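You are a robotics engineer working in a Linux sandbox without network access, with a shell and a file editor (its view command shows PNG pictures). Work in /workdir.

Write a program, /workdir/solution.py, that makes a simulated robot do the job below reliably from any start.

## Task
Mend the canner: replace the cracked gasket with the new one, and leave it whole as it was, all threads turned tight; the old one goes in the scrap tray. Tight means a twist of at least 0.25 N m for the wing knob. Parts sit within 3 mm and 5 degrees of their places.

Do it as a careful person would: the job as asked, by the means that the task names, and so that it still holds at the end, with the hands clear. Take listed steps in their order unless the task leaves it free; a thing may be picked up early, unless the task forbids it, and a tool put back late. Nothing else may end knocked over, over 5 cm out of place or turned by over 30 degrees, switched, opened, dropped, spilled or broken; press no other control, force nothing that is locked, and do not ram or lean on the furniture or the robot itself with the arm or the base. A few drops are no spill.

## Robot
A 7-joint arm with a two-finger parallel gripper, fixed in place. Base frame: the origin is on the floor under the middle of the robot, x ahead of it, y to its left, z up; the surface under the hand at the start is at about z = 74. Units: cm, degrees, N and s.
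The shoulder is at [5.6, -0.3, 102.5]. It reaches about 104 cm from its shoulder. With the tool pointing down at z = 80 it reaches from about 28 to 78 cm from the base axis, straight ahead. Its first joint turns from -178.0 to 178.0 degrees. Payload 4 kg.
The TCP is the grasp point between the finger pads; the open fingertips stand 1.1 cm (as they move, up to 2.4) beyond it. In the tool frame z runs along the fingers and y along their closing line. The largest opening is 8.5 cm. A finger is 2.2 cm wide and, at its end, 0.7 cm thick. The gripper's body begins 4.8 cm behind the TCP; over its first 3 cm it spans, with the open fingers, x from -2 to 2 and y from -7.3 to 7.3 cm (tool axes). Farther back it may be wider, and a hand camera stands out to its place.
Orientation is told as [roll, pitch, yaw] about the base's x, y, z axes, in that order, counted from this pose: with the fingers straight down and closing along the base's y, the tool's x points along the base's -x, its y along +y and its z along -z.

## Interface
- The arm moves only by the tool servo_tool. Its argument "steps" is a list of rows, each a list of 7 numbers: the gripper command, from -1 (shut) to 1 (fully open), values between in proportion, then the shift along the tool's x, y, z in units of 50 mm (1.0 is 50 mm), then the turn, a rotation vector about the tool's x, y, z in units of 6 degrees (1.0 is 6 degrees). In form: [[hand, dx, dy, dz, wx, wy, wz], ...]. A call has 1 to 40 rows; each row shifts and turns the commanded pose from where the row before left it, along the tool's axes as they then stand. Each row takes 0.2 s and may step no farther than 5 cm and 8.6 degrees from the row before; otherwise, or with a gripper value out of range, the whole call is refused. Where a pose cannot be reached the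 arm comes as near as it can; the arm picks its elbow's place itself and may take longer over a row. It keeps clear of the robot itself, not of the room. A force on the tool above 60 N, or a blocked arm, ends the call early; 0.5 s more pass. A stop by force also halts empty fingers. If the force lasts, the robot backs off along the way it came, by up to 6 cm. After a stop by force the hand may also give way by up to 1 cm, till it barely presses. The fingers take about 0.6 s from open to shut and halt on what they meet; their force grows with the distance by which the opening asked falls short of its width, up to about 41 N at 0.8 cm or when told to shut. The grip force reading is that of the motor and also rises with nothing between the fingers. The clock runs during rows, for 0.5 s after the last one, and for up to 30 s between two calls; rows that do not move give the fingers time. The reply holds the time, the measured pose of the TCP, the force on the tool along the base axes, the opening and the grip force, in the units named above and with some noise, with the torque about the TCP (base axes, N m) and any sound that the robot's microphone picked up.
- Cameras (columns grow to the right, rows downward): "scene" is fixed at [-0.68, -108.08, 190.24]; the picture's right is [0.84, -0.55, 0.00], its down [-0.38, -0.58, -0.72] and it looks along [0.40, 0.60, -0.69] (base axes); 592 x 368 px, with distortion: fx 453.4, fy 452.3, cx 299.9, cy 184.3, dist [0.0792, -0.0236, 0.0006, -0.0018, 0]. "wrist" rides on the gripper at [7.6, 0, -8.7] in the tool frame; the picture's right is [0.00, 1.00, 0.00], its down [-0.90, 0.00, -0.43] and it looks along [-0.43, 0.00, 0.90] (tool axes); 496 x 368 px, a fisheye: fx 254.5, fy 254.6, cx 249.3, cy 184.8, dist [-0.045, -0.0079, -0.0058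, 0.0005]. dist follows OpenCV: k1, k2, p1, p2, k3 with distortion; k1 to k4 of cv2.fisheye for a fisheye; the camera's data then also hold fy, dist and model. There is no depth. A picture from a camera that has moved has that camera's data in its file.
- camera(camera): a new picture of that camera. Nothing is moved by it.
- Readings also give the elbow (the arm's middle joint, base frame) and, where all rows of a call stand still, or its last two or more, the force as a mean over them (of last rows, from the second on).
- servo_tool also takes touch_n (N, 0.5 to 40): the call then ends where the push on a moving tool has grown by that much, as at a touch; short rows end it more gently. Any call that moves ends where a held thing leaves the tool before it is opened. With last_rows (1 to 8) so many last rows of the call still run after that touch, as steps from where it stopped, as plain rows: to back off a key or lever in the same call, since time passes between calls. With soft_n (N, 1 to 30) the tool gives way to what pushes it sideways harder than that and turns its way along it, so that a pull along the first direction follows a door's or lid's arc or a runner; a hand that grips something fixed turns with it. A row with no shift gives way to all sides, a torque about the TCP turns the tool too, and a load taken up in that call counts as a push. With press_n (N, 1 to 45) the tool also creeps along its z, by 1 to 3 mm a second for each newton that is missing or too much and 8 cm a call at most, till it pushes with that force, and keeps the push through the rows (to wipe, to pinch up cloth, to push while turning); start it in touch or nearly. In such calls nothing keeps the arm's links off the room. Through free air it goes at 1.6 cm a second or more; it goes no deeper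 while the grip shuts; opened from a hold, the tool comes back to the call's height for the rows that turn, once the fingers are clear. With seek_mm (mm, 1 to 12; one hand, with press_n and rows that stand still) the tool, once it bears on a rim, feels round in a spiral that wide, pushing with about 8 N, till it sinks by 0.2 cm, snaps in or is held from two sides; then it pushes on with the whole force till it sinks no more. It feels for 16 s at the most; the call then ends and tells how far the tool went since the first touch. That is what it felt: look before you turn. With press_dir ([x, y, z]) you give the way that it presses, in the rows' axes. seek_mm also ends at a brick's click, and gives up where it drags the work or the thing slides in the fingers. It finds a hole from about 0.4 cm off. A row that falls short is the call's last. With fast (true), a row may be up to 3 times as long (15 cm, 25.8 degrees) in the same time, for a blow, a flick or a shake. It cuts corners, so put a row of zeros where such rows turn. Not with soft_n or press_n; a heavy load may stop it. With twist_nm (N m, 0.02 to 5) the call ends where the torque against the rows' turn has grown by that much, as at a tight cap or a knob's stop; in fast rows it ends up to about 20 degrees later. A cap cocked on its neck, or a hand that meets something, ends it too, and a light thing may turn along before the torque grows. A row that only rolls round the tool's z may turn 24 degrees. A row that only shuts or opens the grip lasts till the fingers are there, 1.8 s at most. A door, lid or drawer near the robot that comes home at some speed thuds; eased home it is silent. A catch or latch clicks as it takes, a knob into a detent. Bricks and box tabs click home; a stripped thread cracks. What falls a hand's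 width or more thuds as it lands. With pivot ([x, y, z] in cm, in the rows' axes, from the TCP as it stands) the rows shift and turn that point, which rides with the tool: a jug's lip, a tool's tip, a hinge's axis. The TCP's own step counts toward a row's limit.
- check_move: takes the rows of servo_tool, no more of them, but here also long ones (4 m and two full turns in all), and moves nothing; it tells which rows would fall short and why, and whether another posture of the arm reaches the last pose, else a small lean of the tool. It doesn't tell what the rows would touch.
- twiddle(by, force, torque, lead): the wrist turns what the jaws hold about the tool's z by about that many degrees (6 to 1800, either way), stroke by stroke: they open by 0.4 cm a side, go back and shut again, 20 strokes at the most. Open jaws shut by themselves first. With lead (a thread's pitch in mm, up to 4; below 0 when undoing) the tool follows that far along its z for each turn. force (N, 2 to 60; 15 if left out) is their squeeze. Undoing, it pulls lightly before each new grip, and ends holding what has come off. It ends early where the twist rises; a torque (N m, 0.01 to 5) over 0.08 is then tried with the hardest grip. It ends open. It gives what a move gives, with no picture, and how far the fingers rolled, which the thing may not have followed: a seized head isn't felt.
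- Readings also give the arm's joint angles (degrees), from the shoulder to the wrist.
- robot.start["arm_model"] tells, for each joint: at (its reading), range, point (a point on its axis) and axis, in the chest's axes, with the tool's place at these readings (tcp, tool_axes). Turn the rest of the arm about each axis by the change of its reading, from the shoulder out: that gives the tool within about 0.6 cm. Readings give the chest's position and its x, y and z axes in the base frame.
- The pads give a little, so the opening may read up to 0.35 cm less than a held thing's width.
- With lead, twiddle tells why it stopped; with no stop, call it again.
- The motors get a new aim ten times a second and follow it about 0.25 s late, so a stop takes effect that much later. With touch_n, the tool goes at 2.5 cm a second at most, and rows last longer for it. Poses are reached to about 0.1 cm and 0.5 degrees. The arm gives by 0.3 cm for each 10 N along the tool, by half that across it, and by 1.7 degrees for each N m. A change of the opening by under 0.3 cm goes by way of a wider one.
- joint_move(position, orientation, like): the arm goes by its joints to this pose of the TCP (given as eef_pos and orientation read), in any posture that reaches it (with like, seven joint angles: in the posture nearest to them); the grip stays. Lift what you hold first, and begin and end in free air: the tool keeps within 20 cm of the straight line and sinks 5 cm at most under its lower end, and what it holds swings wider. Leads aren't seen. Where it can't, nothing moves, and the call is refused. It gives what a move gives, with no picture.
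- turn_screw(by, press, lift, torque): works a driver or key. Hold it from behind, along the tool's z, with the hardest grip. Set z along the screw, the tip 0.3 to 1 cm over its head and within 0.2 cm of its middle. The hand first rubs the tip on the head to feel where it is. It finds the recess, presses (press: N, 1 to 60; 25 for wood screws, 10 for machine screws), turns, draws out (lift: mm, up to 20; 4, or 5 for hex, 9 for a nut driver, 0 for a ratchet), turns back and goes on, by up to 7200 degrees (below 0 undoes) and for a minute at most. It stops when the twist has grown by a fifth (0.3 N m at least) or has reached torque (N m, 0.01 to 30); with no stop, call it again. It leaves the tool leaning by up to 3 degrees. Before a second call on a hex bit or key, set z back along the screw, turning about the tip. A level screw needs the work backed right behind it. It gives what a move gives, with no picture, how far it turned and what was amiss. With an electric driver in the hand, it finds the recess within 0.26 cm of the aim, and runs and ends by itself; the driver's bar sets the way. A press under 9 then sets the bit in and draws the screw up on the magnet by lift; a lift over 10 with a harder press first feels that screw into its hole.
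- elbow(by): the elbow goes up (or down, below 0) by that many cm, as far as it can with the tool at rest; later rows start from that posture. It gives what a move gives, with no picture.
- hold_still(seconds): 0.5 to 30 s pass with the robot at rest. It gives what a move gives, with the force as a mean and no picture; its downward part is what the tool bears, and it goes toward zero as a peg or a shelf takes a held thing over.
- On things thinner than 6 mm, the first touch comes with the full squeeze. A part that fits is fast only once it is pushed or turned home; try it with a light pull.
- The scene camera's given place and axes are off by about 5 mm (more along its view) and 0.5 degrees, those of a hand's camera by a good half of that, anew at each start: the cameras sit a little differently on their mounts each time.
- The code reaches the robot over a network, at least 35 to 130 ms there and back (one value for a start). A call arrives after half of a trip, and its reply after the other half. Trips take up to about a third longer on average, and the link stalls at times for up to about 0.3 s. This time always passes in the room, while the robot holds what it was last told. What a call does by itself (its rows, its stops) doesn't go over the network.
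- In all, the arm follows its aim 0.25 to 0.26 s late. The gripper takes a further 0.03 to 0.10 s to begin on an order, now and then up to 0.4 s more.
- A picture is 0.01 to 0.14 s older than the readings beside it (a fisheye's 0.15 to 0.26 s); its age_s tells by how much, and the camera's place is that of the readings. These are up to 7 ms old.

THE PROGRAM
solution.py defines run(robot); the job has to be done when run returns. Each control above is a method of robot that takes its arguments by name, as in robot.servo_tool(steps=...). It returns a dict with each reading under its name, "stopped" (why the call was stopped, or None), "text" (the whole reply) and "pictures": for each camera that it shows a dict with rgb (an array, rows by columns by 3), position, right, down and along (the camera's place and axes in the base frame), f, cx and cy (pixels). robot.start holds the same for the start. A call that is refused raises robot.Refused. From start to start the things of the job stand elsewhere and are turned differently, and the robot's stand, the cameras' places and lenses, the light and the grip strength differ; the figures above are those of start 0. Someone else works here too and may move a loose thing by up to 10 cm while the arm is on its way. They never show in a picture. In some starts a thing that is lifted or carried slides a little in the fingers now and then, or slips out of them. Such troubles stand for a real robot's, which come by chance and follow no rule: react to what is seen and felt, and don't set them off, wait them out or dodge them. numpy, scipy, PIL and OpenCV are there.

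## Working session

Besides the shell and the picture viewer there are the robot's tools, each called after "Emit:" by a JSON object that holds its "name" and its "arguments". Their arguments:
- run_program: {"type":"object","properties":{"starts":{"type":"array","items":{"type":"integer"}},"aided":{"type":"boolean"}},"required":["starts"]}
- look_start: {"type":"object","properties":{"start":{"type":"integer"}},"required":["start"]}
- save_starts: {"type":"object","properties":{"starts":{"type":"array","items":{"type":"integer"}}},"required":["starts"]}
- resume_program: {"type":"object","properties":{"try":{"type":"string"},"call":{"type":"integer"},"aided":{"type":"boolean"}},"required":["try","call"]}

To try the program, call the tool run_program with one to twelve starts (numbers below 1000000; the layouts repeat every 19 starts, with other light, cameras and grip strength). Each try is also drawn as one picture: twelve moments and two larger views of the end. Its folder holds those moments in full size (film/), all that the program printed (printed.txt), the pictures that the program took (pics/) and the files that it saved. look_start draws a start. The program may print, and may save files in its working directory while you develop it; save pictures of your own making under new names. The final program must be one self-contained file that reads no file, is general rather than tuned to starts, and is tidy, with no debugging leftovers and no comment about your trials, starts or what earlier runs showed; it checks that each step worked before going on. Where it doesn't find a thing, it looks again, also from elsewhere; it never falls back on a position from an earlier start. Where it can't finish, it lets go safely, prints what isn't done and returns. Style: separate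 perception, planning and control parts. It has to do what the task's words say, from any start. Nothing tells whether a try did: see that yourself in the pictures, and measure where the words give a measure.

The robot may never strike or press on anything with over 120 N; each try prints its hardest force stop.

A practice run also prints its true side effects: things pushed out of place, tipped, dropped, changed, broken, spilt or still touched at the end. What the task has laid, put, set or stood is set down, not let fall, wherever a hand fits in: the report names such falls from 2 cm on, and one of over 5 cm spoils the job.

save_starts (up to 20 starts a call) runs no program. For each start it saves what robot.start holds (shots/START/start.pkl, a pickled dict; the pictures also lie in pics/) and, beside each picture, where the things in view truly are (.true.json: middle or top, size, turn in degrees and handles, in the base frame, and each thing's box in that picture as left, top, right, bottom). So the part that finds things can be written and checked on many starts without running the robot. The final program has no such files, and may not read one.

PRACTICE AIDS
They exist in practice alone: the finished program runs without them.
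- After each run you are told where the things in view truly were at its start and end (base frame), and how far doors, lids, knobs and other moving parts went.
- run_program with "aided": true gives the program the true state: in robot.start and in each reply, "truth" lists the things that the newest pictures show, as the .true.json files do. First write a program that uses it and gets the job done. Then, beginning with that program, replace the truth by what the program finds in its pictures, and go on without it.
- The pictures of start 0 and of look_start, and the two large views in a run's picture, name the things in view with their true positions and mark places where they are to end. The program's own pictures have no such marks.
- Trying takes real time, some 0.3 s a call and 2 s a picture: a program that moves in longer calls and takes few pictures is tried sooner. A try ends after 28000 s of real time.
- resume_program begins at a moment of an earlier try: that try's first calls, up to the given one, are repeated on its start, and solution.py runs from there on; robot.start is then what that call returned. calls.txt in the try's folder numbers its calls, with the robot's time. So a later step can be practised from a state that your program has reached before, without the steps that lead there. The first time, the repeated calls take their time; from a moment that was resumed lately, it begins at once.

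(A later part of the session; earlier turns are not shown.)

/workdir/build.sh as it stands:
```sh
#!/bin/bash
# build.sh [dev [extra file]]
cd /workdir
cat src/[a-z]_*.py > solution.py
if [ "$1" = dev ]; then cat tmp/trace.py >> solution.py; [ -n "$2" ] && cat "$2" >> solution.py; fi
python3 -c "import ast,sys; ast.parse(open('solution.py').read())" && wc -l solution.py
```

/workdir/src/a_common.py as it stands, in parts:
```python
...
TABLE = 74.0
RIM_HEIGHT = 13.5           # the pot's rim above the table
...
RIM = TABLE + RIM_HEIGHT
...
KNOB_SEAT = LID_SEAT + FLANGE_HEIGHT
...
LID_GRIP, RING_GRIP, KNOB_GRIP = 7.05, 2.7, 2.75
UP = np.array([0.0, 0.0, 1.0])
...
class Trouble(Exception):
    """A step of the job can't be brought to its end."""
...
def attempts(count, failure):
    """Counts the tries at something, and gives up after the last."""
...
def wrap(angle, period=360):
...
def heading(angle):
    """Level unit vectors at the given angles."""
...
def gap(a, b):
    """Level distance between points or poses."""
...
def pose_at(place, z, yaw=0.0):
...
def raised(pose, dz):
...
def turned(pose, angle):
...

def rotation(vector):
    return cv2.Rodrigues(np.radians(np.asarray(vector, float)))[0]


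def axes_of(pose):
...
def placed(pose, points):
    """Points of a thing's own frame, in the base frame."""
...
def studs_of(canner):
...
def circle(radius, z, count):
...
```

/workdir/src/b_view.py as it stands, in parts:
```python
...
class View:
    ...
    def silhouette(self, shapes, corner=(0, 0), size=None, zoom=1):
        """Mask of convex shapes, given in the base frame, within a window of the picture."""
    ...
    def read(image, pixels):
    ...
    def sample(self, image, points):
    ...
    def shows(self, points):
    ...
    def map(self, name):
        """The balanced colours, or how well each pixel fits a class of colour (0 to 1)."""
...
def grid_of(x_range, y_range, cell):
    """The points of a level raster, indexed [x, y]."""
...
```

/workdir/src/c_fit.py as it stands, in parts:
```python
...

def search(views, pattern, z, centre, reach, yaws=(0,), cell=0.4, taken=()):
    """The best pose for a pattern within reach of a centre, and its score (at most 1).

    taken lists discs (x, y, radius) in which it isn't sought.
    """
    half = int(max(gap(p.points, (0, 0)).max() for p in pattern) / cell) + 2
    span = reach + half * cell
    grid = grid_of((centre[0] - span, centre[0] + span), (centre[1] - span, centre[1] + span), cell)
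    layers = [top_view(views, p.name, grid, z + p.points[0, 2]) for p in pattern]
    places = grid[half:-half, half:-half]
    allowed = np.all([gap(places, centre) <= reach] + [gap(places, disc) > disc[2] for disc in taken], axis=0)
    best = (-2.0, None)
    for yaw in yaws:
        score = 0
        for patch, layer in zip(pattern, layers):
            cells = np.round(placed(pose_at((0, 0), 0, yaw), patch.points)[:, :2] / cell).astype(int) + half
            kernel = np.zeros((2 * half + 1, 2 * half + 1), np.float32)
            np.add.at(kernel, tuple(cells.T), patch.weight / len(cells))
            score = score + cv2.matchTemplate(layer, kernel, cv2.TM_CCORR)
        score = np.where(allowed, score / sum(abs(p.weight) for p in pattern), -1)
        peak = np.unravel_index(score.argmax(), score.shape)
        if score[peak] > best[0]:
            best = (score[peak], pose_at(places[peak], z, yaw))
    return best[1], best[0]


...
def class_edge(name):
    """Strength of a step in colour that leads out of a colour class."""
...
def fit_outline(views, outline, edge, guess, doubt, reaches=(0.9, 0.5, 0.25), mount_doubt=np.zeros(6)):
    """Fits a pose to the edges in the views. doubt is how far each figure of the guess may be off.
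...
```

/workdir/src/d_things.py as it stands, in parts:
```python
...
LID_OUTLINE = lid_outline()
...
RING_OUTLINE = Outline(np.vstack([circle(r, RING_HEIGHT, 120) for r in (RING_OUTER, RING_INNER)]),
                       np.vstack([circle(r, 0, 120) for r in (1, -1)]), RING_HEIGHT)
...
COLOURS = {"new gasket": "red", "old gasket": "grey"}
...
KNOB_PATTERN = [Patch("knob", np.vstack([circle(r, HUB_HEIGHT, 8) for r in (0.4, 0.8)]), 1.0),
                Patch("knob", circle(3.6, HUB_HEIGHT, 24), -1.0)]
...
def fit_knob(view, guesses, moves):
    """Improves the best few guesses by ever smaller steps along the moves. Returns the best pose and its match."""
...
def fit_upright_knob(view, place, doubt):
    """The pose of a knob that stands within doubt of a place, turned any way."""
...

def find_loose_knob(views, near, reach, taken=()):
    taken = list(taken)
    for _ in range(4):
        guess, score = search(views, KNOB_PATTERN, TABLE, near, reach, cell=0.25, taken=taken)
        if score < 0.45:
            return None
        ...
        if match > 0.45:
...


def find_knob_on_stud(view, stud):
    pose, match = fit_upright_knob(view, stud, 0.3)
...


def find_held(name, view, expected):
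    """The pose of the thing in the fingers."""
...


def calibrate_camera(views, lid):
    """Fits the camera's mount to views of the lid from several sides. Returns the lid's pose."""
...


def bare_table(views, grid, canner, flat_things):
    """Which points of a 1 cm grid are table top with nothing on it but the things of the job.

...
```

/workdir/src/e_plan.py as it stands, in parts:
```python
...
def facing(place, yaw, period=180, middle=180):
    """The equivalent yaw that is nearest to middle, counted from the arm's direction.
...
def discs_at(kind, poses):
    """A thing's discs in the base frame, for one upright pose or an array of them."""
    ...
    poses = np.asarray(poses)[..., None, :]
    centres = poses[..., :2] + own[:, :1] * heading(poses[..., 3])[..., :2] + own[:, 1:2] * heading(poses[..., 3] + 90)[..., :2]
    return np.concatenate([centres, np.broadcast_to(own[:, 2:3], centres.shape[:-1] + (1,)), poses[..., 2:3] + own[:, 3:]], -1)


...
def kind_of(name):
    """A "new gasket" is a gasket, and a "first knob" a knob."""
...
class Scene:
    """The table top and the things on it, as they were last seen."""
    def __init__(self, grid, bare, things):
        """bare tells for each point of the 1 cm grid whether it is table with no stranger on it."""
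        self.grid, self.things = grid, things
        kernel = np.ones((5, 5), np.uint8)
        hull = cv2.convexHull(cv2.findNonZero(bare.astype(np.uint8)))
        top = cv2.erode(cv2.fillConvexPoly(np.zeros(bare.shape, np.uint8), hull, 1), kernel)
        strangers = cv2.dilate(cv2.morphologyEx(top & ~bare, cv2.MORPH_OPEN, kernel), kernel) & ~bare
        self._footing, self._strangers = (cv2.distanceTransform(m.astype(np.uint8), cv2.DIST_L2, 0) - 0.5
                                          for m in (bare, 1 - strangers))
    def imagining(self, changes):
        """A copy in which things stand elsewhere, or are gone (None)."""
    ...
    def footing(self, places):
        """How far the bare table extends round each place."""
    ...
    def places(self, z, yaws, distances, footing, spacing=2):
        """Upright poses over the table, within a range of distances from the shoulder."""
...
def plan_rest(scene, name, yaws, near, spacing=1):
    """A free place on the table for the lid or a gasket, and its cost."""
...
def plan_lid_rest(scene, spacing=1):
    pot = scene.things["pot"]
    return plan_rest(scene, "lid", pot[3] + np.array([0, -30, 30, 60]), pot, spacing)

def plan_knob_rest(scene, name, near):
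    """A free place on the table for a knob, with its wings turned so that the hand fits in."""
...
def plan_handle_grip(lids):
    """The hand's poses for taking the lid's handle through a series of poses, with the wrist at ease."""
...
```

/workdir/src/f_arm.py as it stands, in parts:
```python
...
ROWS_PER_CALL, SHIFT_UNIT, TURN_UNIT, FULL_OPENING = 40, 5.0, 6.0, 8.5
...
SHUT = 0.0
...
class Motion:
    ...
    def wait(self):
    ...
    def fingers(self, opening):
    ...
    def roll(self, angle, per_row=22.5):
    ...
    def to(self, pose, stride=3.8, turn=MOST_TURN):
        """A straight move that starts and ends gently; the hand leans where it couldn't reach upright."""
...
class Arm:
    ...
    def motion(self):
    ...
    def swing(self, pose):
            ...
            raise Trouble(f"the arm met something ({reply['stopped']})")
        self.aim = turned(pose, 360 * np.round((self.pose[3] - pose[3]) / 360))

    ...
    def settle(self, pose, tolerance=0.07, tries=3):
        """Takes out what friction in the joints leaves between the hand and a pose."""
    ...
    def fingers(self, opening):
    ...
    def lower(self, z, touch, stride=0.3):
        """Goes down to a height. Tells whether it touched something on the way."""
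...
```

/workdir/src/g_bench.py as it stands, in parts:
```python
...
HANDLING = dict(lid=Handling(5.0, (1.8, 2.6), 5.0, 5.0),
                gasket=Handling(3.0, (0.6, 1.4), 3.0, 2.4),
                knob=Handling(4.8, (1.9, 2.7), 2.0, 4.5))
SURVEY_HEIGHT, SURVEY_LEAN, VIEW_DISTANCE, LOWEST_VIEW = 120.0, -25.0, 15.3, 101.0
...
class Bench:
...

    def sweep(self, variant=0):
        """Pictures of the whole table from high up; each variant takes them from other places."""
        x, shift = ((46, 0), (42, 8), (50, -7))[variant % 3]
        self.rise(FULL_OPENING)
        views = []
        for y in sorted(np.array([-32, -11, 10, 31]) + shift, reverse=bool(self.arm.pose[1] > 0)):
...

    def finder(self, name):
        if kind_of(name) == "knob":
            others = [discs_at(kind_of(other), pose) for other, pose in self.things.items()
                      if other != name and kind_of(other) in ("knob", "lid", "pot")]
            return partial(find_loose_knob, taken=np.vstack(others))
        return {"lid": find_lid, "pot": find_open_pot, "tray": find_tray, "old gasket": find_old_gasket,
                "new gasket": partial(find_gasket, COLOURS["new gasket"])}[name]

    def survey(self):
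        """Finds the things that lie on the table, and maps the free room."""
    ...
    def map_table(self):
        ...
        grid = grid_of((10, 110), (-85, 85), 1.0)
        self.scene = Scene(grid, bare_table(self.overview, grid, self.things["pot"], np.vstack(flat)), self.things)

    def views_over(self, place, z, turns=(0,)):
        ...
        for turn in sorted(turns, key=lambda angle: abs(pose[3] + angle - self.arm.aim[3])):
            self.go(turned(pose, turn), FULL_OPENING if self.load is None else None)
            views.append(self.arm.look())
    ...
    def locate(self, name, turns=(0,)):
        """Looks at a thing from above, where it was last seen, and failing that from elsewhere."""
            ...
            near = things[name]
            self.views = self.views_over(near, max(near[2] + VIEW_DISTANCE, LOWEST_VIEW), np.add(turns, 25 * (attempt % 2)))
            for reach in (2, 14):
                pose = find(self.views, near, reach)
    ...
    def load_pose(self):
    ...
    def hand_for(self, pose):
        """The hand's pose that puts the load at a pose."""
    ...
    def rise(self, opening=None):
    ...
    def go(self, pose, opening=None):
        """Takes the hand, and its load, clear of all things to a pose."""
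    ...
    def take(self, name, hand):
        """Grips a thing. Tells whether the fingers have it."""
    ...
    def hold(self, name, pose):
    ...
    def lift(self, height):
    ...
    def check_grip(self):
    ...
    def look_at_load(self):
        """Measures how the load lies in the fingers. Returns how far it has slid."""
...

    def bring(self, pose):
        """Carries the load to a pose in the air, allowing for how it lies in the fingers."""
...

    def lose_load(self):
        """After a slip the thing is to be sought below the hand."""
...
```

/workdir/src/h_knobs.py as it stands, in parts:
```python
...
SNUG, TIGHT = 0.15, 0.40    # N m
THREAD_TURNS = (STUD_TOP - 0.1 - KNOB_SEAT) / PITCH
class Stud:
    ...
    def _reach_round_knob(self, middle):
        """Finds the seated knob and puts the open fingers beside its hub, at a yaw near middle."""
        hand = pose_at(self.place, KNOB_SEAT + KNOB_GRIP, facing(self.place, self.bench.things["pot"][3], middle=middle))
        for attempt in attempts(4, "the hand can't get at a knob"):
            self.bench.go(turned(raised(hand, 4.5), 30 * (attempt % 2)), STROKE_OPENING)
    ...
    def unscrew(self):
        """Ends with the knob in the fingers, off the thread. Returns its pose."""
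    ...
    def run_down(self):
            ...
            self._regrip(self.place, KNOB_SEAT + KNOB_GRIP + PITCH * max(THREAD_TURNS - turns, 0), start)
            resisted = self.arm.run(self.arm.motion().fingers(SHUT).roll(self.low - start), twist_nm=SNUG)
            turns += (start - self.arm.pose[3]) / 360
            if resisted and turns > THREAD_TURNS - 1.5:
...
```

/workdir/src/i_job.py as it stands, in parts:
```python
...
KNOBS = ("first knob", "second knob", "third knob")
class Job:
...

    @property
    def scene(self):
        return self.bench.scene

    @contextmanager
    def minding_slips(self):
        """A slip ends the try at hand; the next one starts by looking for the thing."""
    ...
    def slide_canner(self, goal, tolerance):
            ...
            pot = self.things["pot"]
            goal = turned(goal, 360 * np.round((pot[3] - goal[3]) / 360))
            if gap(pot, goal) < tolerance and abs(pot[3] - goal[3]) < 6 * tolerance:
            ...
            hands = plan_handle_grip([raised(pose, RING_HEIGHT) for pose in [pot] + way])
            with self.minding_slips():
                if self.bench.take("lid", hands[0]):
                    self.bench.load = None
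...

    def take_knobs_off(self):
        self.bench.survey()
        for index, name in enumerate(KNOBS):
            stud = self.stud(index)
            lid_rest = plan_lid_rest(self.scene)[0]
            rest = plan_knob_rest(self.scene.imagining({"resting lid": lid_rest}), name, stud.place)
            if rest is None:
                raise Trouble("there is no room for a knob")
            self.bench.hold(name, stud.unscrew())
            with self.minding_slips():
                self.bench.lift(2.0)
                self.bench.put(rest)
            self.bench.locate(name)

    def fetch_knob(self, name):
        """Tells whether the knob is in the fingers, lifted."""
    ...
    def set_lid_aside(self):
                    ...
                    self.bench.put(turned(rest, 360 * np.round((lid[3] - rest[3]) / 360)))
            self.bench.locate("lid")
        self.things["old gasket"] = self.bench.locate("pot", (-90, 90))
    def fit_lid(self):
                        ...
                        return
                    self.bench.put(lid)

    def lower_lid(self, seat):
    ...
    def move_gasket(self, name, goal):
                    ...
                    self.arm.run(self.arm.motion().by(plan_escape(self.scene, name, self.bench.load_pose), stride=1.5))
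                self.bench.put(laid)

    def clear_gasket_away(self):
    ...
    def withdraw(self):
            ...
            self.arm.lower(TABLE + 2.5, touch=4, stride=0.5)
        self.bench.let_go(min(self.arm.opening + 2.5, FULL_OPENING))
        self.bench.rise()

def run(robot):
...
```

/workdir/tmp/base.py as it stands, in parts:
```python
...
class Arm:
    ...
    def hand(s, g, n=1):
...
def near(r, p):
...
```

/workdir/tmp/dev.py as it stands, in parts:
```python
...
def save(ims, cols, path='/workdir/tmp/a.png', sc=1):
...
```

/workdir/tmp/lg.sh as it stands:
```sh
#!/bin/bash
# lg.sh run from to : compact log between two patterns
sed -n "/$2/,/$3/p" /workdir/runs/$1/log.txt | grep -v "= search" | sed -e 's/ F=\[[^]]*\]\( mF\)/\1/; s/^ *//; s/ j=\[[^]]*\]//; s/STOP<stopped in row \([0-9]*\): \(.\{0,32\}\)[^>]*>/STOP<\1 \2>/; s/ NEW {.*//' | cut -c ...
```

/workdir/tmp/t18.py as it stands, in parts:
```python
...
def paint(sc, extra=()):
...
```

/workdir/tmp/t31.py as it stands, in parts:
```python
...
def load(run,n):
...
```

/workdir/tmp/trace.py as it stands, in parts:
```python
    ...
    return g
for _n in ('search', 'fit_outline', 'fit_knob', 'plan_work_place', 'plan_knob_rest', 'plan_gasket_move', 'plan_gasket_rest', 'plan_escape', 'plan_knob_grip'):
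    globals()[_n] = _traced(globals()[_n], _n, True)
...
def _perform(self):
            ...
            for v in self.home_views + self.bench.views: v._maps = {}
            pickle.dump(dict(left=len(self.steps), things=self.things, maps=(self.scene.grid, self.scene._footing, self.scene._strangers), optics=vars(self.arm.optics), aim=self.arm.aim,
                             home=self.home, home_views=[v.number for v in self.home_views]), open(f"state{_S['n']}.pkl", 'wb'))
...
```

```bash
cd /workdir && for s in 1 2 4; do grep -h "twist_nm" runs/019_start$s/log.txt | grep -B1 STOP | sed -e 's/^ *//; s/ j=\[[^]]*\]//; s/ p=\[[^]]*\]//' | cut -c1-200; done; W=200 tmp/lg.sh 019_start4 '> run_down' 'stud 1' | head -50 | cut -c1-170
```

```text
#377 se9 twist_nm=0.15 t=919.3 o=[-0.2,-0.3,75.5] F=[-3.9,-0.4,-0.5] T=[0.04,-0.15,0.01] w=2.21 g=43.5 
#379 se9 twist_nm=0.15 t=925.4 o=[-0.2,-0.2,-173.1] F=[-1.0,1.2,1.2] T=[-0.21,0.06,-0.01] w=2.17 g=43.7 STOP<stopped in row 5: the torque grew by the amount asked; the commanded pose i> NEW {'stopped 
--
#427 se9 twist_nm=0.15 t=1061.8 o=[-0.3,-0.3,81.6] F=[-0.5,-2.2,0.1] T=[0.02,-0.22,0.02] w=2.37 g=43.6 
#429 se9 twist_nm=0.15 t=1067.2 o=[0.0,0.3,-121.3] F=[0.1,-0.5,-0.2] T=[-0.03,0.07,-0.16] w=2.43 g=43.8 STOP<stopped in row 3: the torque grew by the amount asked; the commanded pose i> NEW {'stopped 
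--
#476 se9 twist_nm=0.15 t=1202.4 o=[-0.3,-0.1,55.5] F=[-2.1,-4.0,-0.5] T=[0.02,0.07,0.01] w=2.4 g=44.3 
#478 se9 twist_nm=0.15 t=1208.6 o=[0.1,0.4,-140.7] F=[-1.0,-0.1,0.2] T=[-0.13,-0.05,-0.05] w=2.3 g=43.7 STOP<stopped in row 3: the torque grew by the amount asked; the commanded pose i> 
#491 se20 twist_nm=0.4 t=1242.9 o=[-0.2,0.1,-175.0] F=[0.3,-0.3,0.1] T=[-0.17,0.1,-0.01] w=2.2 g=37.2 STOP<stopped in row 8: the torque grew by the amount asked; the commanded pose i> 
#500 se20 twist_nm=0.4 t=1266.6 o=[-0.1,0.0,-161.2] F=[0.1,0.6,0.4] T=[-0.02,-0.01,-0.29] w=2.19 g=43.9 STOP<stopped in row 12: the torque grew by the amount asked; the commanded pose > NEW {'stopped 
#509 se20 twist_nm=0.4 t=1293.2 o=[-0.4,0.0,175.2] F=[-0.2,1.3,0.5] T=[-0.01,0.03,-0.34] w=2.16 g=43.8 STOP<stopped in row 9: the torque grew by the amount asked; the commanded pose i> 
#396 se9 twist_nm=0.15 t=1000.7 o=[0.1,-0.4,117.9] F=[-0.9,-0.2,-0.5] T=[0.1,-0.13,-0.07] w=2.21 g=28.9 
#398 se9 twist_nm=0.15 t=1007.8 o=[-0.3,0.0,-133.6] F=[0.1,-1.5,0.3] T=[-0.22,-0.05,-0.03] w=2.22 g=28.7 STOP<stopped in row 5: the torque grew by the amount asked; the commanded pose i> NEW {'stopped
--
#444 se9 twist_nm=0.15 t=1143.9 o=[-0.1,0.0,139.0] F=[1.1,1.5,0.0] T=[0.15,-0.07,0.06] w=2.37 g=28.4 
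#446 se9 twist_nm=0.15 t=1150.1 o=[-0.2,-0.2,-84.4] F=[-0.2,0.8,0.6] T=[0.06,-0.1,-0.11] w=2.24 g=28.3 STOP<stopped in row 4: the torque grew by the amount asked; the commanded pose i> 
--
#492 se9 twist_nm=0.15 t=1279.9 o=[-0.4,0.4,119.3] F=[0.5,-2.3,-0.4] T=[-0.05,-0.02,0.06] w=2.23 g=28.3 
#494 se9 twist_nm=0.15 t=1285.6 o=[0.2,0.0,-108.5] F=[-0.3,0.1,0.2] T=[-0.03,-0.13,-0.17] w=2.2 g=28.7 STOP<stopped in row 5: the torque grew by the amount asked; the commanded pose i> 
#508 se20 twist_nm=0.4 t=1318.2 o=[-0.2,-0.3,-135.7] F=[-0.9,1.3,0.7] T=[-0.05,-0.08,0.08] w=2.24 g=29.4 STOP<stopped in row 8: the torque grew by the amount asked; the commanded pose i> 
#516 se20 twist_nm=0.4 t=1338.1 o=[-0.4,0.0,-106.4] F=[-2.0,0.6,0.2] T=[-0.05,-0.08,-0.09] w=2.25 g=29.1 STOP<stopped in row 12: the torque grew by the amount asked; the commanded pose > NEW {'stopped
#523 se20 twist_nm=0.4 t=1356.3 o=[-0.1,0.0,-122.0] F=[-0.5,-0.5,0.8] T=[-0.03,0.06,-0.07] w=2.24 g=29.1 STOP<stopped in row 10: the torque grew by the amount asked; the commanded pose > NEW {'stopped
#369 se9 twist_nm=0.15 t=909.5 o=[-0.3,-0.1,110.4] F=[1.2,1.2,-1.2] T=[0.17,-0.14,-0.02] w=2.22 g=43.9 
#371 se9 twist_nm=0.15 t=915.8 o=[0.0,0.2,-117.8] F=[1.3,-0.7,0.2] T=[0.13,0.03,-0.17] w=2.19 g=43.5 STOP<stopped in row 4: the torque grew by the amount asked; the commanded pose i> 
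--
#415 se9 twist_nm=0.15 t=1044.2 o=[-0.2,0.0,105.8] F=[-3.2,0.6,-0.7] T=[0.12,-0.13,0.08] w=2.4 g=43.7 
#417 se9 twist_nm=0.15 t=1049.7 o=[0.0,-0.5,-98.2] F=[0.0,-0.6,0.4] T=[-0.11,0.02,-0.1] w=2.4 g=42.8 STOP<stopped in row 3: the torque grew by the amount asked; the commanded pose i> NEW {'stopped in 
--
#462 se9 twist_nm=0.15 t=1180.1 o=[-0.2,-0.3,88.8] F=[-1.4,0.8,0.7] T=[0.11,-0.05,-0.01] w=2.39 g=44.0 
#464 se9 twist_nm=0.15 t=1185.8 o=[0.0,-0.1,-132.0] F=[1.1,-0.6,0.3] T=[-0.18,0.01,-0.13] w=2.38 g=43.6 STOP<stopped in row 4: the torque grew by the amount asked; the commanded pose i> 
#477 se20 twist_nm=0.4 t=1218.5 o=[-0.2,0.2,-118.0] F=[1.9,-0.7,-0.2] T=[-0.07,0.02,-0.26] w=2.18 g=43.5 STOP<stopped in row 8: the torque grew by the amount asked; the commanded pose i> 
#485 se20 twist_nm=0.4 t=1245.5 o=[-0.4,-0.2,-136.8] F=[-1.0,0.5,0.1] T=[-0.09,-0.14,0.0] w=2.19 g=44.1 STOP<stopped in row 11: the torque grew by the amount asked; the commanded pose > NEW {'stopped 
#494 se20 twist_nm=0.4 t=1267.8 o=[-0.3,-0.1,-171.7] F=[0.4,-0.3,1.3] T=[0.02,0.09,-0.15] w=2.2 g=43.6 STOP<stopped in row 12: the torque grew by the amount asked; the commanded pose > NEW {'stopped i
> run_down
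#348 se11 t=831.2 p=[64.99,22.13,92.97] o=[0.1,0.2,-79.4] F=[1.1,-0.1,0.3] T=[-0.01,0.02,-0.01] w=6.41 g=0.0 
#349 se9 twist_nm=0.15 t=834.8 p=[64.95,22.43,92.89] o=[-0.2,-0.2,110.3] F=[-2.5,2.4,-0.1] T=[0.15,-0.21,0.02] w=2.23 g=43.4 
#350 se10 t=838.6 p=[64.96,22.17,92.87] o=[0.2,0.2,-69.8] F=[0.7,-0.2,0.0] T=[0.02,0.01,0.03] w=6.4 g=0.1 
#351 se9 twist_nm=0.15 t=842.3 p=[64.97,22.3,92.81] o=[-0.2,-0.2,110.5] F=[-1.9,1.9,0.0] T=[0.16,-0.09,0.02] w=2.24 g=43.9 
#352 se10 t=846.2 p=[64.91,22.14,92.72] o=[0.2,0.0,-69.7] F=[0.3,-0.1,-0.2] T=[-0.05,-0.04,0.0] w=6.36 g=0.1 
#353 se9 twist_nm=0.15 t=849.8 p=[64.91,22.39,92.72] o=[-0.1,-0.4,110.2] F=[-2.1,1.4,0.0] T=[0.16,-0.11,0.03] w=2.26 g=43.8 
#354 se10 t=853.6 p=[64.91,22.2,92.73] o=[0.3,0.0,-69.9] F=[-0.4,0.1,0.1] T=[0.0,-0.06,0.0] w=6.38 g=0.0 
#355 se9 twist_nm=0.15 t=857.3 p=[64.93,22.34,92.68] o=[-0.3,-0.4,110.1] F=[-3.3,1.4,-0.2] T=[0.11,-0.12,0.01] w=2.22 g=44.0 
#356 se10 t=861.5 p=[64.96,22.16,92.57] o=[0.1,0.1,-69.7] F=[0.0,-0.3,-0.8] T=[0.01,0.0,0.02] w=6.35 g=0.0 
#357 se9 twist_nm=0.15 t=865.1 p=[64.97,22.37,92.51] o=[-0.2,-0.3,110.1] F=[-3.6,0.1,0.5] T=[0.15,-0.02,0.03] w=2.21 g=43.7 
#358 se10 t=869.0 p=[65.04,22.19,92.49] o=[0.2,0.1,-70.0] F=[0.4,0.0,0.0] T=[0.02,-0.03,0.03] w=6.36 g=0.1 
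#359 se9 twist_nm=0.15 t=872.7 p=[64.99,22.29,92.48] o=[-0.2,0.0,110.2] F=[2.5,0.2,-0.8] T=[0.1,-0.1,0.01] w=2.21 g=43.7 
#360 se10 t=876.3 p=[65.02,22.15,92.44] o=[0.2,0.1,-69.9] F=[0.4,-0.2,-0.8] T=[-0.03,0.04,-0.02] w=6.36 g=0.0 
#361 se9 twist_nm=0.15 t=879.9 p=[65.0,22.33,92.3] o=[-0.3,-0.3,110.4] F=[-1.8,-0.2,-0.2] T=[0.23,-0.09,0.01] w=2.22 g=44.0 
#362 se10 t=883.7 p=[65.01,22.15,92.49] o=[0.3,0.1,-69.5] F=[0.0,0.9,0.1] T=[0.0,0.0,0.02] w=6.37 g=0.1 
#363 se9 twist_nm=0.15 t=887.3 p=[65.01,22.28,92.4] o=[-0.3,-0.1,110.4] F=[1.7,0.3,-0.4] T=[0.18,-0.11,-0.05] w=2.24 g=44.2 
#364 se10 t=891.1 p=[65.02,22.21,92.41] o=[0.2,0.1,-69.7] F=[0.5,-0.1,0.0] T=[0.05,0.05,-0.01] w=6.42 g=0.1 
#365 se9 twist_nm=0.15 t=894.7 p=[65.02,22.28,92.25] o=[-0.4,-0.1,110.3] F=[2.3,2.1,0.6] T=[0.13,-0.2,-0.02] w=2.21 g=43.9 
#366 se10 t=898.5 p=[65.06,22.23,92.23] o=[0.3,-0.1,-69.7] F=[-0.8,0.7,0.1] T=[-0.02,0.01,-0.01] w=6.36 g=0.0 
#367 se9 twist_nm=0.15 t=902.1 p=[65.03,22.27,92.22] o=[-0.3,-0.2,110.4] F=[-1.4,2.8,-0.1] T=[0.14,-0.14,-0.05] w=2.23 g=43.7 
#368 se10 t=905.9 p=[64.92,22.23,92.17] o=[0.3,0.1,-69.6] F=[-0.3,-0.7,-0.8] T=[-0.02,-0.04,-0.01] w=6.41 g=0.0 
#369 se9 twist_nm=0.15 t=909.5 p=[65.0,22.28,92.12] o=[-0.3,-0.1,110.4] F=[1.2,1.2,-1.2] T=[0.17,-0.14,-0.02] w=2.22 g=43.9 
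#370 se10 t=913.5 p=[65.05,22.1,92.16] o=[0.3,-0.1,-69.5] F=[0.8,-0.2,-0.3] T=[-0.02,0.04,0.0] w=6.44 g=0.1 
#371 se9 twist_nm=0.15 t=915.8 p=[64.95,22.17,92.1] o=[0.0,0.2,-117.8] F=[1.3,-0.7,0.2] T=[0.13,0.03,-0.17] w=2.19 g=43.5 STOP<4 the torque grew by the amount as> 
TRUE pot(57.9,10.9,74.0,-32) gask(58.0,10.9,87.5,66) lid(57.9,10.8,88.7,-32) knob(65.0,22.3,89.6,85) knob(32.0,17.0,74.0,67) knob(58.4,-12.9,74.0,-22) old(41.6,-38.7,74.4
> let_go 6.40
#372 se6 t=918.0 p=[64.91,22.2,96.51] o=[0.0,0.2,-117.4] F=[0.1,-1.0,-0.2] T=[0.03,0.02,0.02] w=6.47 g=0.1 
> stud 1
> run_down
#394 se11 t=969.0 p=[44.55,10.93,93.02] o=[0.3,-0.5,-83.4] F=[1.2,0.6,0.3] T=[0.01,0.02,-0.03] w=6.47 g=0.1 
#395 se9 twist_nm=0.15 t=972.4 p=[44.41,11.22,93.04] o=[0.0,-0.1,105.8] F=[-1.8,2.9,0.3] T=[0.15,0.09,0.06] w=2.38 g=44.0 
#396 se10 t=976.1 p=[44.46,10.88,93.0] o=[0.0,-0.5,-74.2] F=[0.6,-0.7,-0.7] T=[0.02,-0.02,0.0] w=6.41 g=0.1 
#397 se9 twist_nm=0.15 t=979.6 p=[44.43,11.14,92.9] o=[0.0,0.1,105.9] F=[-2.7,0.6,-0.1] T=[0.13,0.05,0.02] w=2.4 g=44.2 
#398 se10 t=983.3 p=[44.48,10.96,92.93] o=[-0.1,-0.5,-74.3] F=[0.4,-0.2,-0.1] T=[-0.01,0.02,-0.01] w=6.38 g=0.1 
#399 se9 twist_nm=0.15 t=986.7 p=[44.43,11.13,92.87] o=[-0.1,0.2,106.0] F=[-1.7,3.3,0.6] T=[0.13,0.05,-0.03] w=2.39 g=43.3 
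#400 se11 t=990.3 p=[44.51,10.87,92.79] o=[0.2,-0.5,-73.7] F=[0.6,0.1,0.9] T=[0.01,0.01,0.0] w=6.4 g=0.1 
#401 se10 twist_nm=0.15 t=993.7 p=[44.39,11.21,92.69] o=[0.1,0.0,105.7] F=[-3.5,-0.9,-0.2] T=[0.09,0.08,0.02] w=2.39 g=44.3 
#402 se10 t=997.3 p=[44.48,10.91,92.77] o=[0.2,-0.4,-74.3] F=[-0.4,-1.4,0.8] T=[0.01,0.05,0.0] w=6.44 g=0.1 
#403 se9 twist_nm=0.15 t=1000.8 p=[44.41,11.17,92.65] o=[0.0,0.3,105.8] F=[-2.4,0.8,0.3] T=[0.13,0.03,0.03] w=2.41 g=43.7 
#404 se10 t=1004.3 p=[44.44,10.95,92.75] o=[0.0,-0.6,-74.2] F=[0.8,0.1,-0.1] T=[0.01,0.02,0.0] w=6.37 g=0.0 
#405 se9 twist_nm=0.15 t=1007.8 p=[44.4,11.14,92.69] o=[-0.1,0.2,105.8] F=[-2.5,1.6,-0.7] T=[0.14,0.11,0.06] w=2.41 g=43.8 
#406 se10 t=1011.6 p=[44.47,10.95,92.61] o=[0.0,-0.3,-74.3] F=[-0.2,0.0,-0.1] T=[0.0,0.01,0.0] w=6.41 g=0.1 
#407 se9 twist_nm=0.15 t=1015.0 p=[44.4,11.17,92.54] o=[0.0,0.3,106.0] F=[-0.7,1.4,-0.1] T=[0.14,0.02,0.0] w=2.41 g=43.2 
#408 se11 t=1018.7 p=[44.43,10.95,92.51] o=[0.0,-0.5,-74.2] F=[-0.5,-0.1,-0.2] T=[-0.01,-0.01,0.02] w=6.43 g=0.1 
#409 se10 twist_nm=0.15 t=1022.0 p=[44.4,11.19,92.46] o=[-0.1,0.0,105.5] F=[-2.0,2.1,0.4] T=[0.13,0.11,0.06] w=2.43 g=43.8 
#410 se10 t=1025.7 p=[44.45,10.95,92.47] o=[0.0,-0.4,-74.4] F=[-0.6,0.5,-0.8] T=[0.02,0.01,-0.03] w=6.44 g=0.0 
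#411 se9 twist_nm=0.15 t=1029.1 p=[44.39,11.2,92.41] o=[-0.2,0.2,105.6] F=[-0.9,1.8,0.3] T=[0.11,0.09,0.01] w=2.43 g=43.7 
#412 se10 t=1032.8 p=[44.49,10.98,92.47] o=[0.0,-0.4,-74.5] F=[-0.1,-0.5,0.1] T=[0.05,0.0,0.03] w=6.47 g=0.0 
#413 se9 twist_nm=0.15 t=1036.3 p=[44.38,11.19,92.35] o=[-0.2,0.1,105.7] F=[-4.6,0.5,1.1] T=[0.17,-0.13,0.03] w=2.41 g=44.2 
```

```bash
cd /workdir && python3 - <<'EOF'
def sub(p, old, new, count=1):
    s=open(p).read(); assert old in s, (p, old[:60]); open(p,'w').write(s.replace(old,new,count))
def between(p, a, b, new):
    s=open(p).read(); i=s.index(a); j=s.index(b,i) if b else len(s); open(p,'w').write(s[:i]+new+s[j:])

# search: a general test for allowed places
between('src/c_fit.py','def search(views','    half = int(','''def search(views, pattern, z, centre, reach, yaws=(0,), cell=0.4, possible=None):
    """The best pose for a pattern within reach of a centre, and its score (at most 1).

    possible, if given, tells for an array of places whether the thing can be there.
    """
''')
sub('src/c_fit.py','''    allowed = np.all([gap(places, centre) <= reach] + [gap(places, disc) > disc[2] for disc in taken], axis=0)
''','''    allowed = (gap(places, centre) <= reach) & (True if possible is None else possible(places))
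''')
between('src/d_things.py','def find_loose_knob','def find_knob_on_stud','''def find_loose_knob(views, near, reach, possible):
    tried = []

    def untried(places):
        return np.all([possible(places)] + [gap(places, place) > 2.5 for place in tried], axis=0)

    for _ in range(6):
        guess, score = search(views, KNOB_PATTERN, TABLE, near, reach, cell=0.25, possible=untried)
        if score < 0.45:
            return None
        nearest = min(views, key=lambda v: (not v.shows(guess[None, :3])[0], gap(v.place, guess)))
        pose, match = fit_upright_knob(nearest, guess, 1.2)
        if match > 0.43:
            return pose
        tried.append(guess)
    return None


''')
between('src/d_things.py','def find_held','def calibrate_camera','''def find_held_knob(view, expected):
    along_pads, about_z = np.concatenate([axes_of(view.hand)[:, 0], np.zeros(3)]), np.eye(6)[3]
    square_on = turned(expected, wrap(view.hand[3] - expected[3], 180))
    guesses = [square_on + shift * along_pads + skew * about_z
               for shift in np.linspace(-0.9, 0.9, 13) for skew in range(-24, 25, 8)]
    pose, match = fit_knob(view, guesses, [0.15 * along_pads, 4 * about_z])
    return turned(pose, expected[3] - pose[3]) if match > 0.38 else None


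def find_held_gasket(colour, view, expected):
    """One view tells a ring's lean poorly, so it is taken as unchanged unless the outline speaks against that."""
    level, leaning = (fit_outline([view], RING_OUTLINE, class_edge(colour), expected, doubt)
                      for doubt in ((0.5, 0.5, 0, 0, 0, 0), (0.5, 0.5, 0.2, 0, 2, 2)))
    fit = level if level.support > 0.65 * leaning.support else leaning
    return fit.pose if fit.support > 0.3 else None


def find_held(name, view, expected):
    """The pose of the thing in the fingers."""
    if name in COLOURS:
        return find_held_gasket(COLOURS[name], view, expected)
    if name != "lid":
        return find_held_knob(view, expected)
    fit = fit_outline([view], LID_OUTLINE, metal_edge, expected, (0.5, 0.5, 0.2, 1, 1, 1), (0.9, 0.6, 0.4, 0.25))
    return fit.pose if fit.support > 0.3 else None


''')
between('src/d_things.py','def bare_table',None,'''def hull_of(mask):
    hull = cv2.convexHull(cv2.findNonZero(mask.astype(np.uint8)))
    return cv2.fillConvexPoly(np.zeros(mask.shape, np.uint8), hull, 1)


def opened(mask, size):
    """The mask without its parts that are narrower than size."""
    return cv2.morphologyEx(mask.astype(np.uint8), cv2.MORPH_OPEN, np.ones((size, size), np.uint8))


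def bare_table(views, grid, canner, flat_things, before):
    """Which points of a 1 cm grid are table top with nothing on it but the things of the job.

    flat_things lists the discs (x, y, radius) that they cover. What the canner hides is as it was before.
    """
    points = grid + TABLE * UP
    body = placed(canner, np.vstack([circle(r, z, 24) for r, z in ((12.5, -RIM_HEIGHT), (16, -4), (16, 5), (9, 10))]))
    shown = np.array([v.sample(v.clear, points) > 0.5 for v in views])
    hidden = np.array([v.sample(v.silhouette([body]), points) > 0 for v in views])
    blue = (shown & np.array([v.sample(v.map("blue"), points) > 0.4 for v in views])).any(axis=0)
    bare = blue | (before & shown.any(axis=0) & (hidden | ~shown).all(axis=0))
    for x, y, radius in flat_things:
        bare |= gap(grid, (x, y)) < radius + 1.5
    bare = opened(cv2.morphologyEx(bare.astype(np.uint8), cv2.MORPH_CLOSE, np.ones((3, 3), np.uint8)), 7)
    _, parts, sizes, _ = cv2.connectedComponentsWithStats(bare, connectivity=4)
    bare = parts == 1 + sizes[1:, cv2.CC_STAT_AREA].argmax()
    return bare & (hull_of(opened(bare & blue, 3)) > 0)
''')
sub('src/e_plan.py','''        self.grid, self.things = grid, things
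        kernel = np.ones((5, 5), np.uint8)
        hull = cv2.convexHull(cv2.findNonZero(bare.astype(np.uint8)))
        top = cv2.erode(cv2.fillConvexPoly(np.zeros(bare.shape, np.uint8), hull, 1), kernel)
        strangers = cv2.dilate(cv2.morphologyEx(top & ~bare, cv2.MORPH_OPEN, kernel), kernel) & ~bare
''','''        self.grid, self.bare, self.things = grid, bare, things
        kernel = np.ones((5, 5), np.uint8)
        strangers = cv2.dilate(opened(cv2.erode(hull_of(bare), kernel) & ~bare, 5), kernel) & ~bare
''')
p='src/g_bench.py'
sub(p,'''        self.rise(FULL_OPENING)
        views = []''','''        self.rise(self.looking_opening)
        views = []''')
sub(p,'''    def sweep(self, variant=0):''','''    @property
    def looking_opening(self):
        return FULL_OPENING if self.load is None else SHUT

    def sweep(self, variant=0):''')
sub(p,'FULL_OPENING if self.load is None else None)','self.looking_opening)')
between(p,'    def finder(self, name):','        return {"lid"','''    def finder(self, name):
        if kind_of(name) == "knob":
            others = np.vstack([discs_at(kind_of(other), pose) for other, pose in self.things.items()
                                if other != name and kind_of(other) in ("knob", "lid", "pot")])
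            return partial(find_loose_knob, possible=lambda places: (self.scene.footing(places) > 0)
                           & (gap(places[..., None, :], others) > others[:, 2]).all(axis=-1))
''')
sub(p,'''        self.scene = Scene(grid, bare_table(self.overview, grid, self.things["pot"], np.vstack(flat)), self.things)
''','''        before = True if self.scene is None else self.scene.bare
        bare = bare_table(self.overview, grid, self.things["pot"], np.vstack(flat), before)
        self.scene = Scene(grid, bare, self.things)
''')
between(p,'    def bring(self, pose):','    def lose_load','''    def bring(self, pose, hover=1.0):
        """Carries the load to a pose in the air, allowing for how it lies in the fingers."""
        self.go(self.hand_for(raised(pose, hover)))
        self.look_at_load()
        touch = HANDLING[kind_of(self.load)].touch
        if not self.arm.run(self.arm.motion().to(self.hand_for(pose), stride=0.45).wait(), touch_n=touch + 2):
            self.arm.settle(self.hand_for(pose))

    def set_down(self, z):
        """Lowers the load till it bears. Returns how far above the height z it then stands."""
        touch = HANDLING[kind_of(self.load)].touch
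        self.arm.lower(self.arm.pose[2] + z - 1.3 - self.load_pose[2], touch, stride=0.2)
        self.check_grip()
        return self.load_pose[2] - z

    def put(self, pose):
        """Sets the load down at a pose and lets it go, unless it bears too early or not at all. Tells which."""
        self.bring(raised(pose, 1.0), hover=2.5)
        if not -1.0 < self.set_down(pose[2]) < 0.8:
            self.lift(3.0)
            return False
        name, rest = self.load, self.load_pose
        self.let_go(HANDLING[kind_of(name)].release)
        self.things[name] = pose_at(rest, pose[2], rest[3])
        return True

    def put_away(self, plan):
        """Sets the load down on the table, at a place that plan finds in a scene."""
        tried = {}
        for attempt in attempts(4, f"the {self.load} can't be set down"):
            rest = plan(self.scene.imagining(tried))
            if rest is None:
                raise Trouble(f"there is no room for the {self.load}")
            rest = turned(rest, 360 * np.round((self.load_pose[3] - rest[3]) / 360))
            if self.put(rest):
                return
            tried[f"obstacle {attempt} knob"] = rest

    def let_go(self, opening):
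        self.load = None
        self.arm.run(self.arm.motion().fingers(opening).to(raised(self.arm.aim, 4.5), stride=1.3).wait())

''')
p='src/h_knobs.py'
sub(p,'''            resisted = self.arm.run(self.arm.motion().fingers(SHUT).roll(self.low - start), twist_nm=SNUG)
''','''            pace = 22.5 if turns < THREAD_TURNS - 1.0 else 8.0
            resisted = self.arm.run(self.arm.motion().fingers(SHUT).roll(self.low - start, pace), twist_nm=SNUG)
''')
p='src/i_job.py'
between(p,'    def take_knobs_off','    def fetch_knob','''    def take_knobs_off(self):
        self.bench.survey()
        for index, name in enumerate(KNOBS):
            stud = self.stud(index)
            reserved = {"resting lid": plan_lid_rest(self.scene)[0]}
            self.bench.hold(name, stud.unscrew())
            with self.minding_slips():
                self.bench.lift(2.0)
                self.bench.put_away(lambda scene: plan_knob_rest(scene.imagining(reserved), name, stud.place))
            self.bench.locate(name)

''')
between(p,'''            with self.minding_slips():
                if self.bench.take("lid", plan_handle_grip([lid, turned''','''            self.bench.locate("lid")''','''            rest = turned(rest, 360 * np.round((lid[3] - rest[3]) / 360))
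            with self.minding_slips():
                if self.bench.take("lid", plan_handle_grip([lid, rest])[0]):
                    self.bench.lift(3.0)
                    self.bench.put_away(lambda scene: plan_lid_rest(scene)[0])
''')
sub(p,'''                    self.bench.put(lid)
''','''                    self.bench.put_away(lambda scene: plan_rest(scene, "lid", (lid[3],), lid)[0])
''')
sub(p,'''                self.bench.put(laid)
''','''                if not self.bench.put(laid):
                    held = self.bench.load_pose
                    self.bench.put_away(lambda scene: plan_rest(scene, name, (held[3],), held)[0])
''')
between(p,'''        self.bench.let_go(min(self.arm.opening + 2.5''','''        self.bench.rise()''','''        if self.arm.asked_opening == SHUT:
            self.bench.let_go(min(self.arm.opening + 2.5, FULL_OPENING))
''')
EOF
sed -i "s/maps=(self.scene.grid, /maps=(self.scene.bare, self.scene.grid, /; s/'fit_knob', 'plan_work_place'/'fit_knob', 'plan_rest', 'plan_work_place'/" tmp/trace.py; sed -i "s/'fit_knob', 'plan_rest', 'plan_work_place'/'fit_knob', 'plan_work_place'/" tmp/trace.py
./build.sh && python3 tmp/names.py; cat tmp/names.py | head -30
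```

```text
1722 solution.py
unused ['_', 'run']
unused methods []
long lines [740, 741, 1231, 1396]
import ast, builtins, sys, symtable
src=open('/workdir/solution.py').read(); top=symtable.symtable(src,'s','exec')
defined={s.get_name() for s in top.get_symbols() if s.is_assigned() or s.is_imported() or s.is_namespace()}|set(dir(builtins))
used=set()
def walk(t):
    for s in t.get_symbols():
        if s.is_referenced() and (s.is_global() or t is top):
            used.add(s.get_name())
            if s.get_name() not in defined: print('undefined', s.get_name(), 'in', t.get_name())
    for c in t.get_children(): walk(c)
walk(top)
print('unused', sorted(defined-set(dir(builtins))-used))
tree=ast.parse(src); attrs={n.attr for n in ast.walk(tree) if isinstance(n,ast.Attribute)}
print('unused methods',[f.name for c in tree.body if isinstance(c,ast.ClassDef) for f in c.body if isinstance(f,ast.FunctionDef) and f.name not in attrs and not f.name.startswith('__')])
print('long lines',[i+1 for i,l in enumerate(src.split('\n')) if len(l)>120])
```

```bash
cd /workdir && python3 - <<'EOF'
def sub(p, old, new, count=1):
    s=open(p).read(); assert old in s, (p, old[:60]); open(p,'w').write(s.replace(old,new,count))
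sub('src/a_common.py','def rotation(vector):','''def unwound(pose, yaw):
    """The same pose, with whole turns added that bring it nearest to a yaw."""
    return turned(pose, 360 * np.round((yaw - pose[3]) / 360))


def rotation(vector):''')
sub('src/f_arm.py','turned(pose, 360 * np.round((self.pose[3] - pose[3]) / 360))','unwound(pose, self.pose[3])')
sub('src/g_bench.py','''            rest = turned(rest, 360 * np.round((self.load_pose[3] - rest[3]) / 360))
''','')
p='src/i_job.py'
sub(p,'turned(goal, 360 * np.round((pot[3] - goal[3]) / 360))','unwound(goal, pot[3])')
sub(p,'''            rest = turned(rest, 360 * np.round((lid[3] - rest[3]) / 360))
''','')
sub('src/e_plan.py','''    pot = scene.things["pot"]
    return plan_rest(scene, "lid"''','''    pot = unwound(scene.things["pot"], scene.things["lid"][3])
    return plan_rest(scene, "lid"''')
sub('src/e_plan.py','''    centres = poses[..., :2] + own[:, :1] * heading(poses[..., 3])[..., :2] + own[:, 1:2] * heading(poses[..., 3] + 90)[..., :2]
    return np.concatenate([centres, np.broadcast_to(own[:, 2:3], centres.shape[:-1] + (1,)), poses[..., 2:3] + own[:, 3:]], -1)
''','''    centres = poses[..., :3] + own[:, :1] * heading(poses[..., 3]) + own[:, 1:2] * heading(poses[..., 3] + 90)
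    radii = np.broadcast_to(own[:, 2:3], centres[..., 2:].shape)
    return np.concatenate([centres[..., :2], radii, centres[..., 2:] + own[:, 3:]], -1)
''')
sub('src/g_bench.py','''            self.views = self.views_over(near, max(near[2] + VIEW_DISTANCE, LOWEST_VIEW), np.add(turns, 25 * (attempt % 2)))
''','''            height = max(near[2] + VIEW_DISTANCE, LOWEST_VIEW)
            self.views = self.views_over(near, height, np.add(turns, 25 * (attempt % 2)))
''')
sub('src/h_knobs.py','''        hand = pose_at(self.place, KNOB_SEAT + KNOB_GRIP, facing(self.place, self.bench.things["pot"][3], middle=middle))
''','''        yaw = facing(self.place, self.bench.things["pot"][3], middle=middle)
        hand = pose_at(self.place, KNOB_SEAT + KNOB_GRIP, yaw)
''')
EOF
./build.sh && python3 tmp/names.py; cat > tmp/t43.py <<'EOF'
from t18 import *
from t31 import load
ims=[]
for run,first,second in (('019_start0',(1,2,3,4),(15,16,17,18)),('019_start1',(1,2,3,4),(15,16,17,18)),('019_start4',(1,2,3,4),(15,16,17,18))):
    before=True
    for ns in (first,second):
        vs=[load(run,n) for n in ns]; assert all(v.hand[2]>115 for v in vs),[v.hand[2] for v in vs]
        T={t['name']:t for v in vs for t in v.truth}
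        t=T['canner pot']; pot=pose_at(np.array(t['centre'])-1.5*heading(t['yaw']+90.),RIM,t['yaw'])
        things={'pot':pot,'lid':raised(pot,1.2),'new gasket':pose_at(T['gasket']['centre'],74),'tray':pose_at(T['canner scrap']['top'],74,T['canner scrap']['yaw'])}
        grid = grid_of((10,110),(-85,85),1.0)
        flat=np.vstack([discs_at(kind_of(n),things[n])[:,:3] for n in ('tray','new gasket')])
        S=Scene(grid,bare_table(vs,grid,pot,flat,before),things); before=S.bare
        ex=[]
        if ns is second:
            l=plan_lid_rest(S)[0]; ex=[('resting lid',l)]
            for i,st in enumerate(studs_of(pot)):
                S.things[f'{i} knob']=plan_knob_rest(S.imagining(dict(ex)),f'{i} knob',st)
        ims.append(paint(S,ex))
save(ims,2,sc=0.9)
EOF
python3 tmp/t43.py
```

```text
1728 solution.py
unused ['_', 'run']
unused methods []
long lines []
```

View /workdir/tmp/a.png

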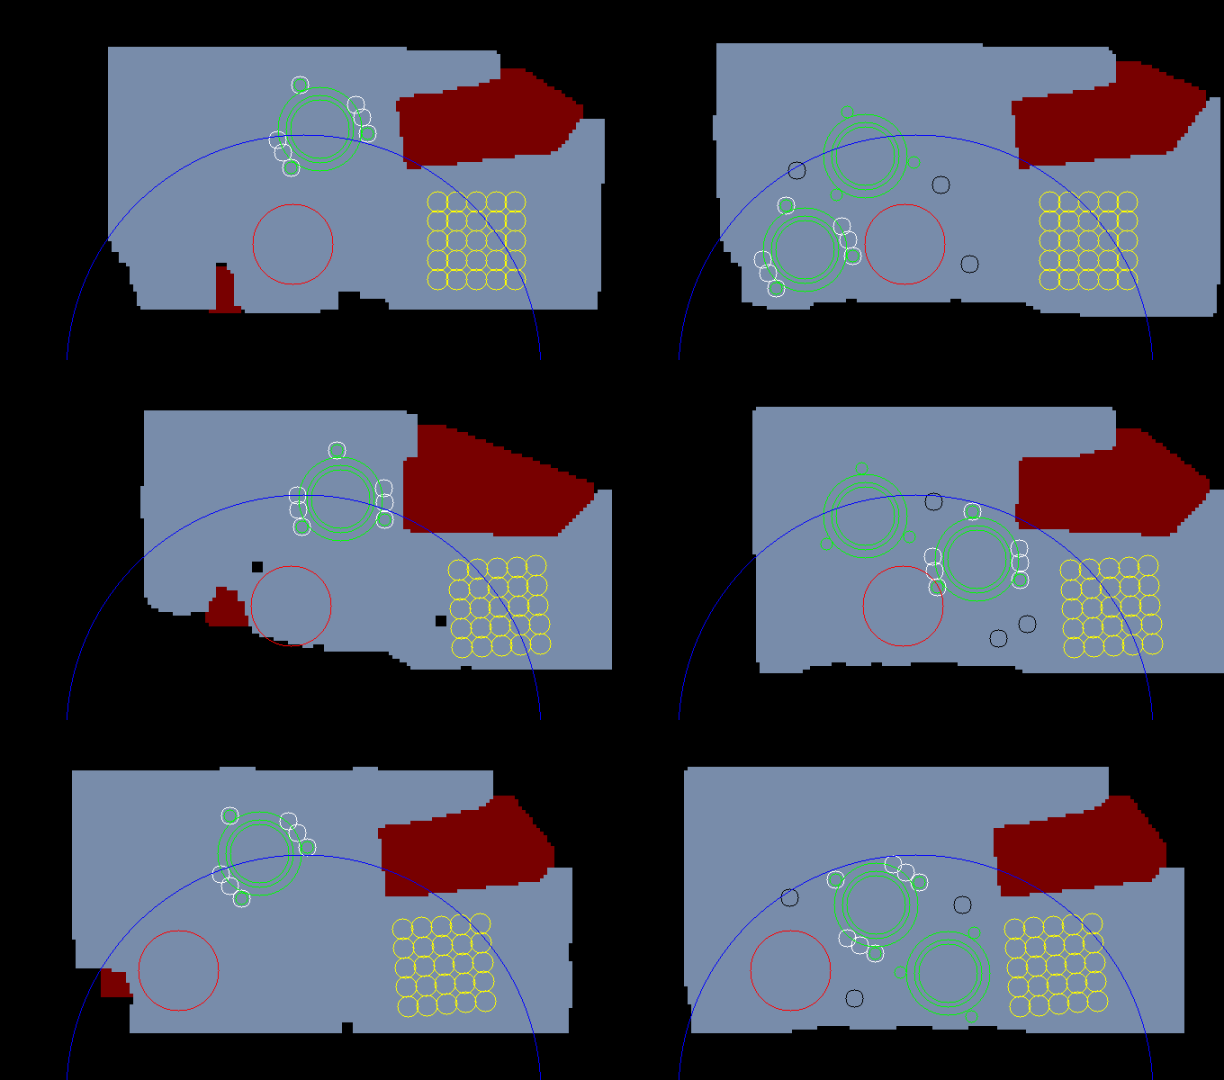

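```bash
cd /workdir && ./build.sh dev
```

```text
1828 solution.py
```

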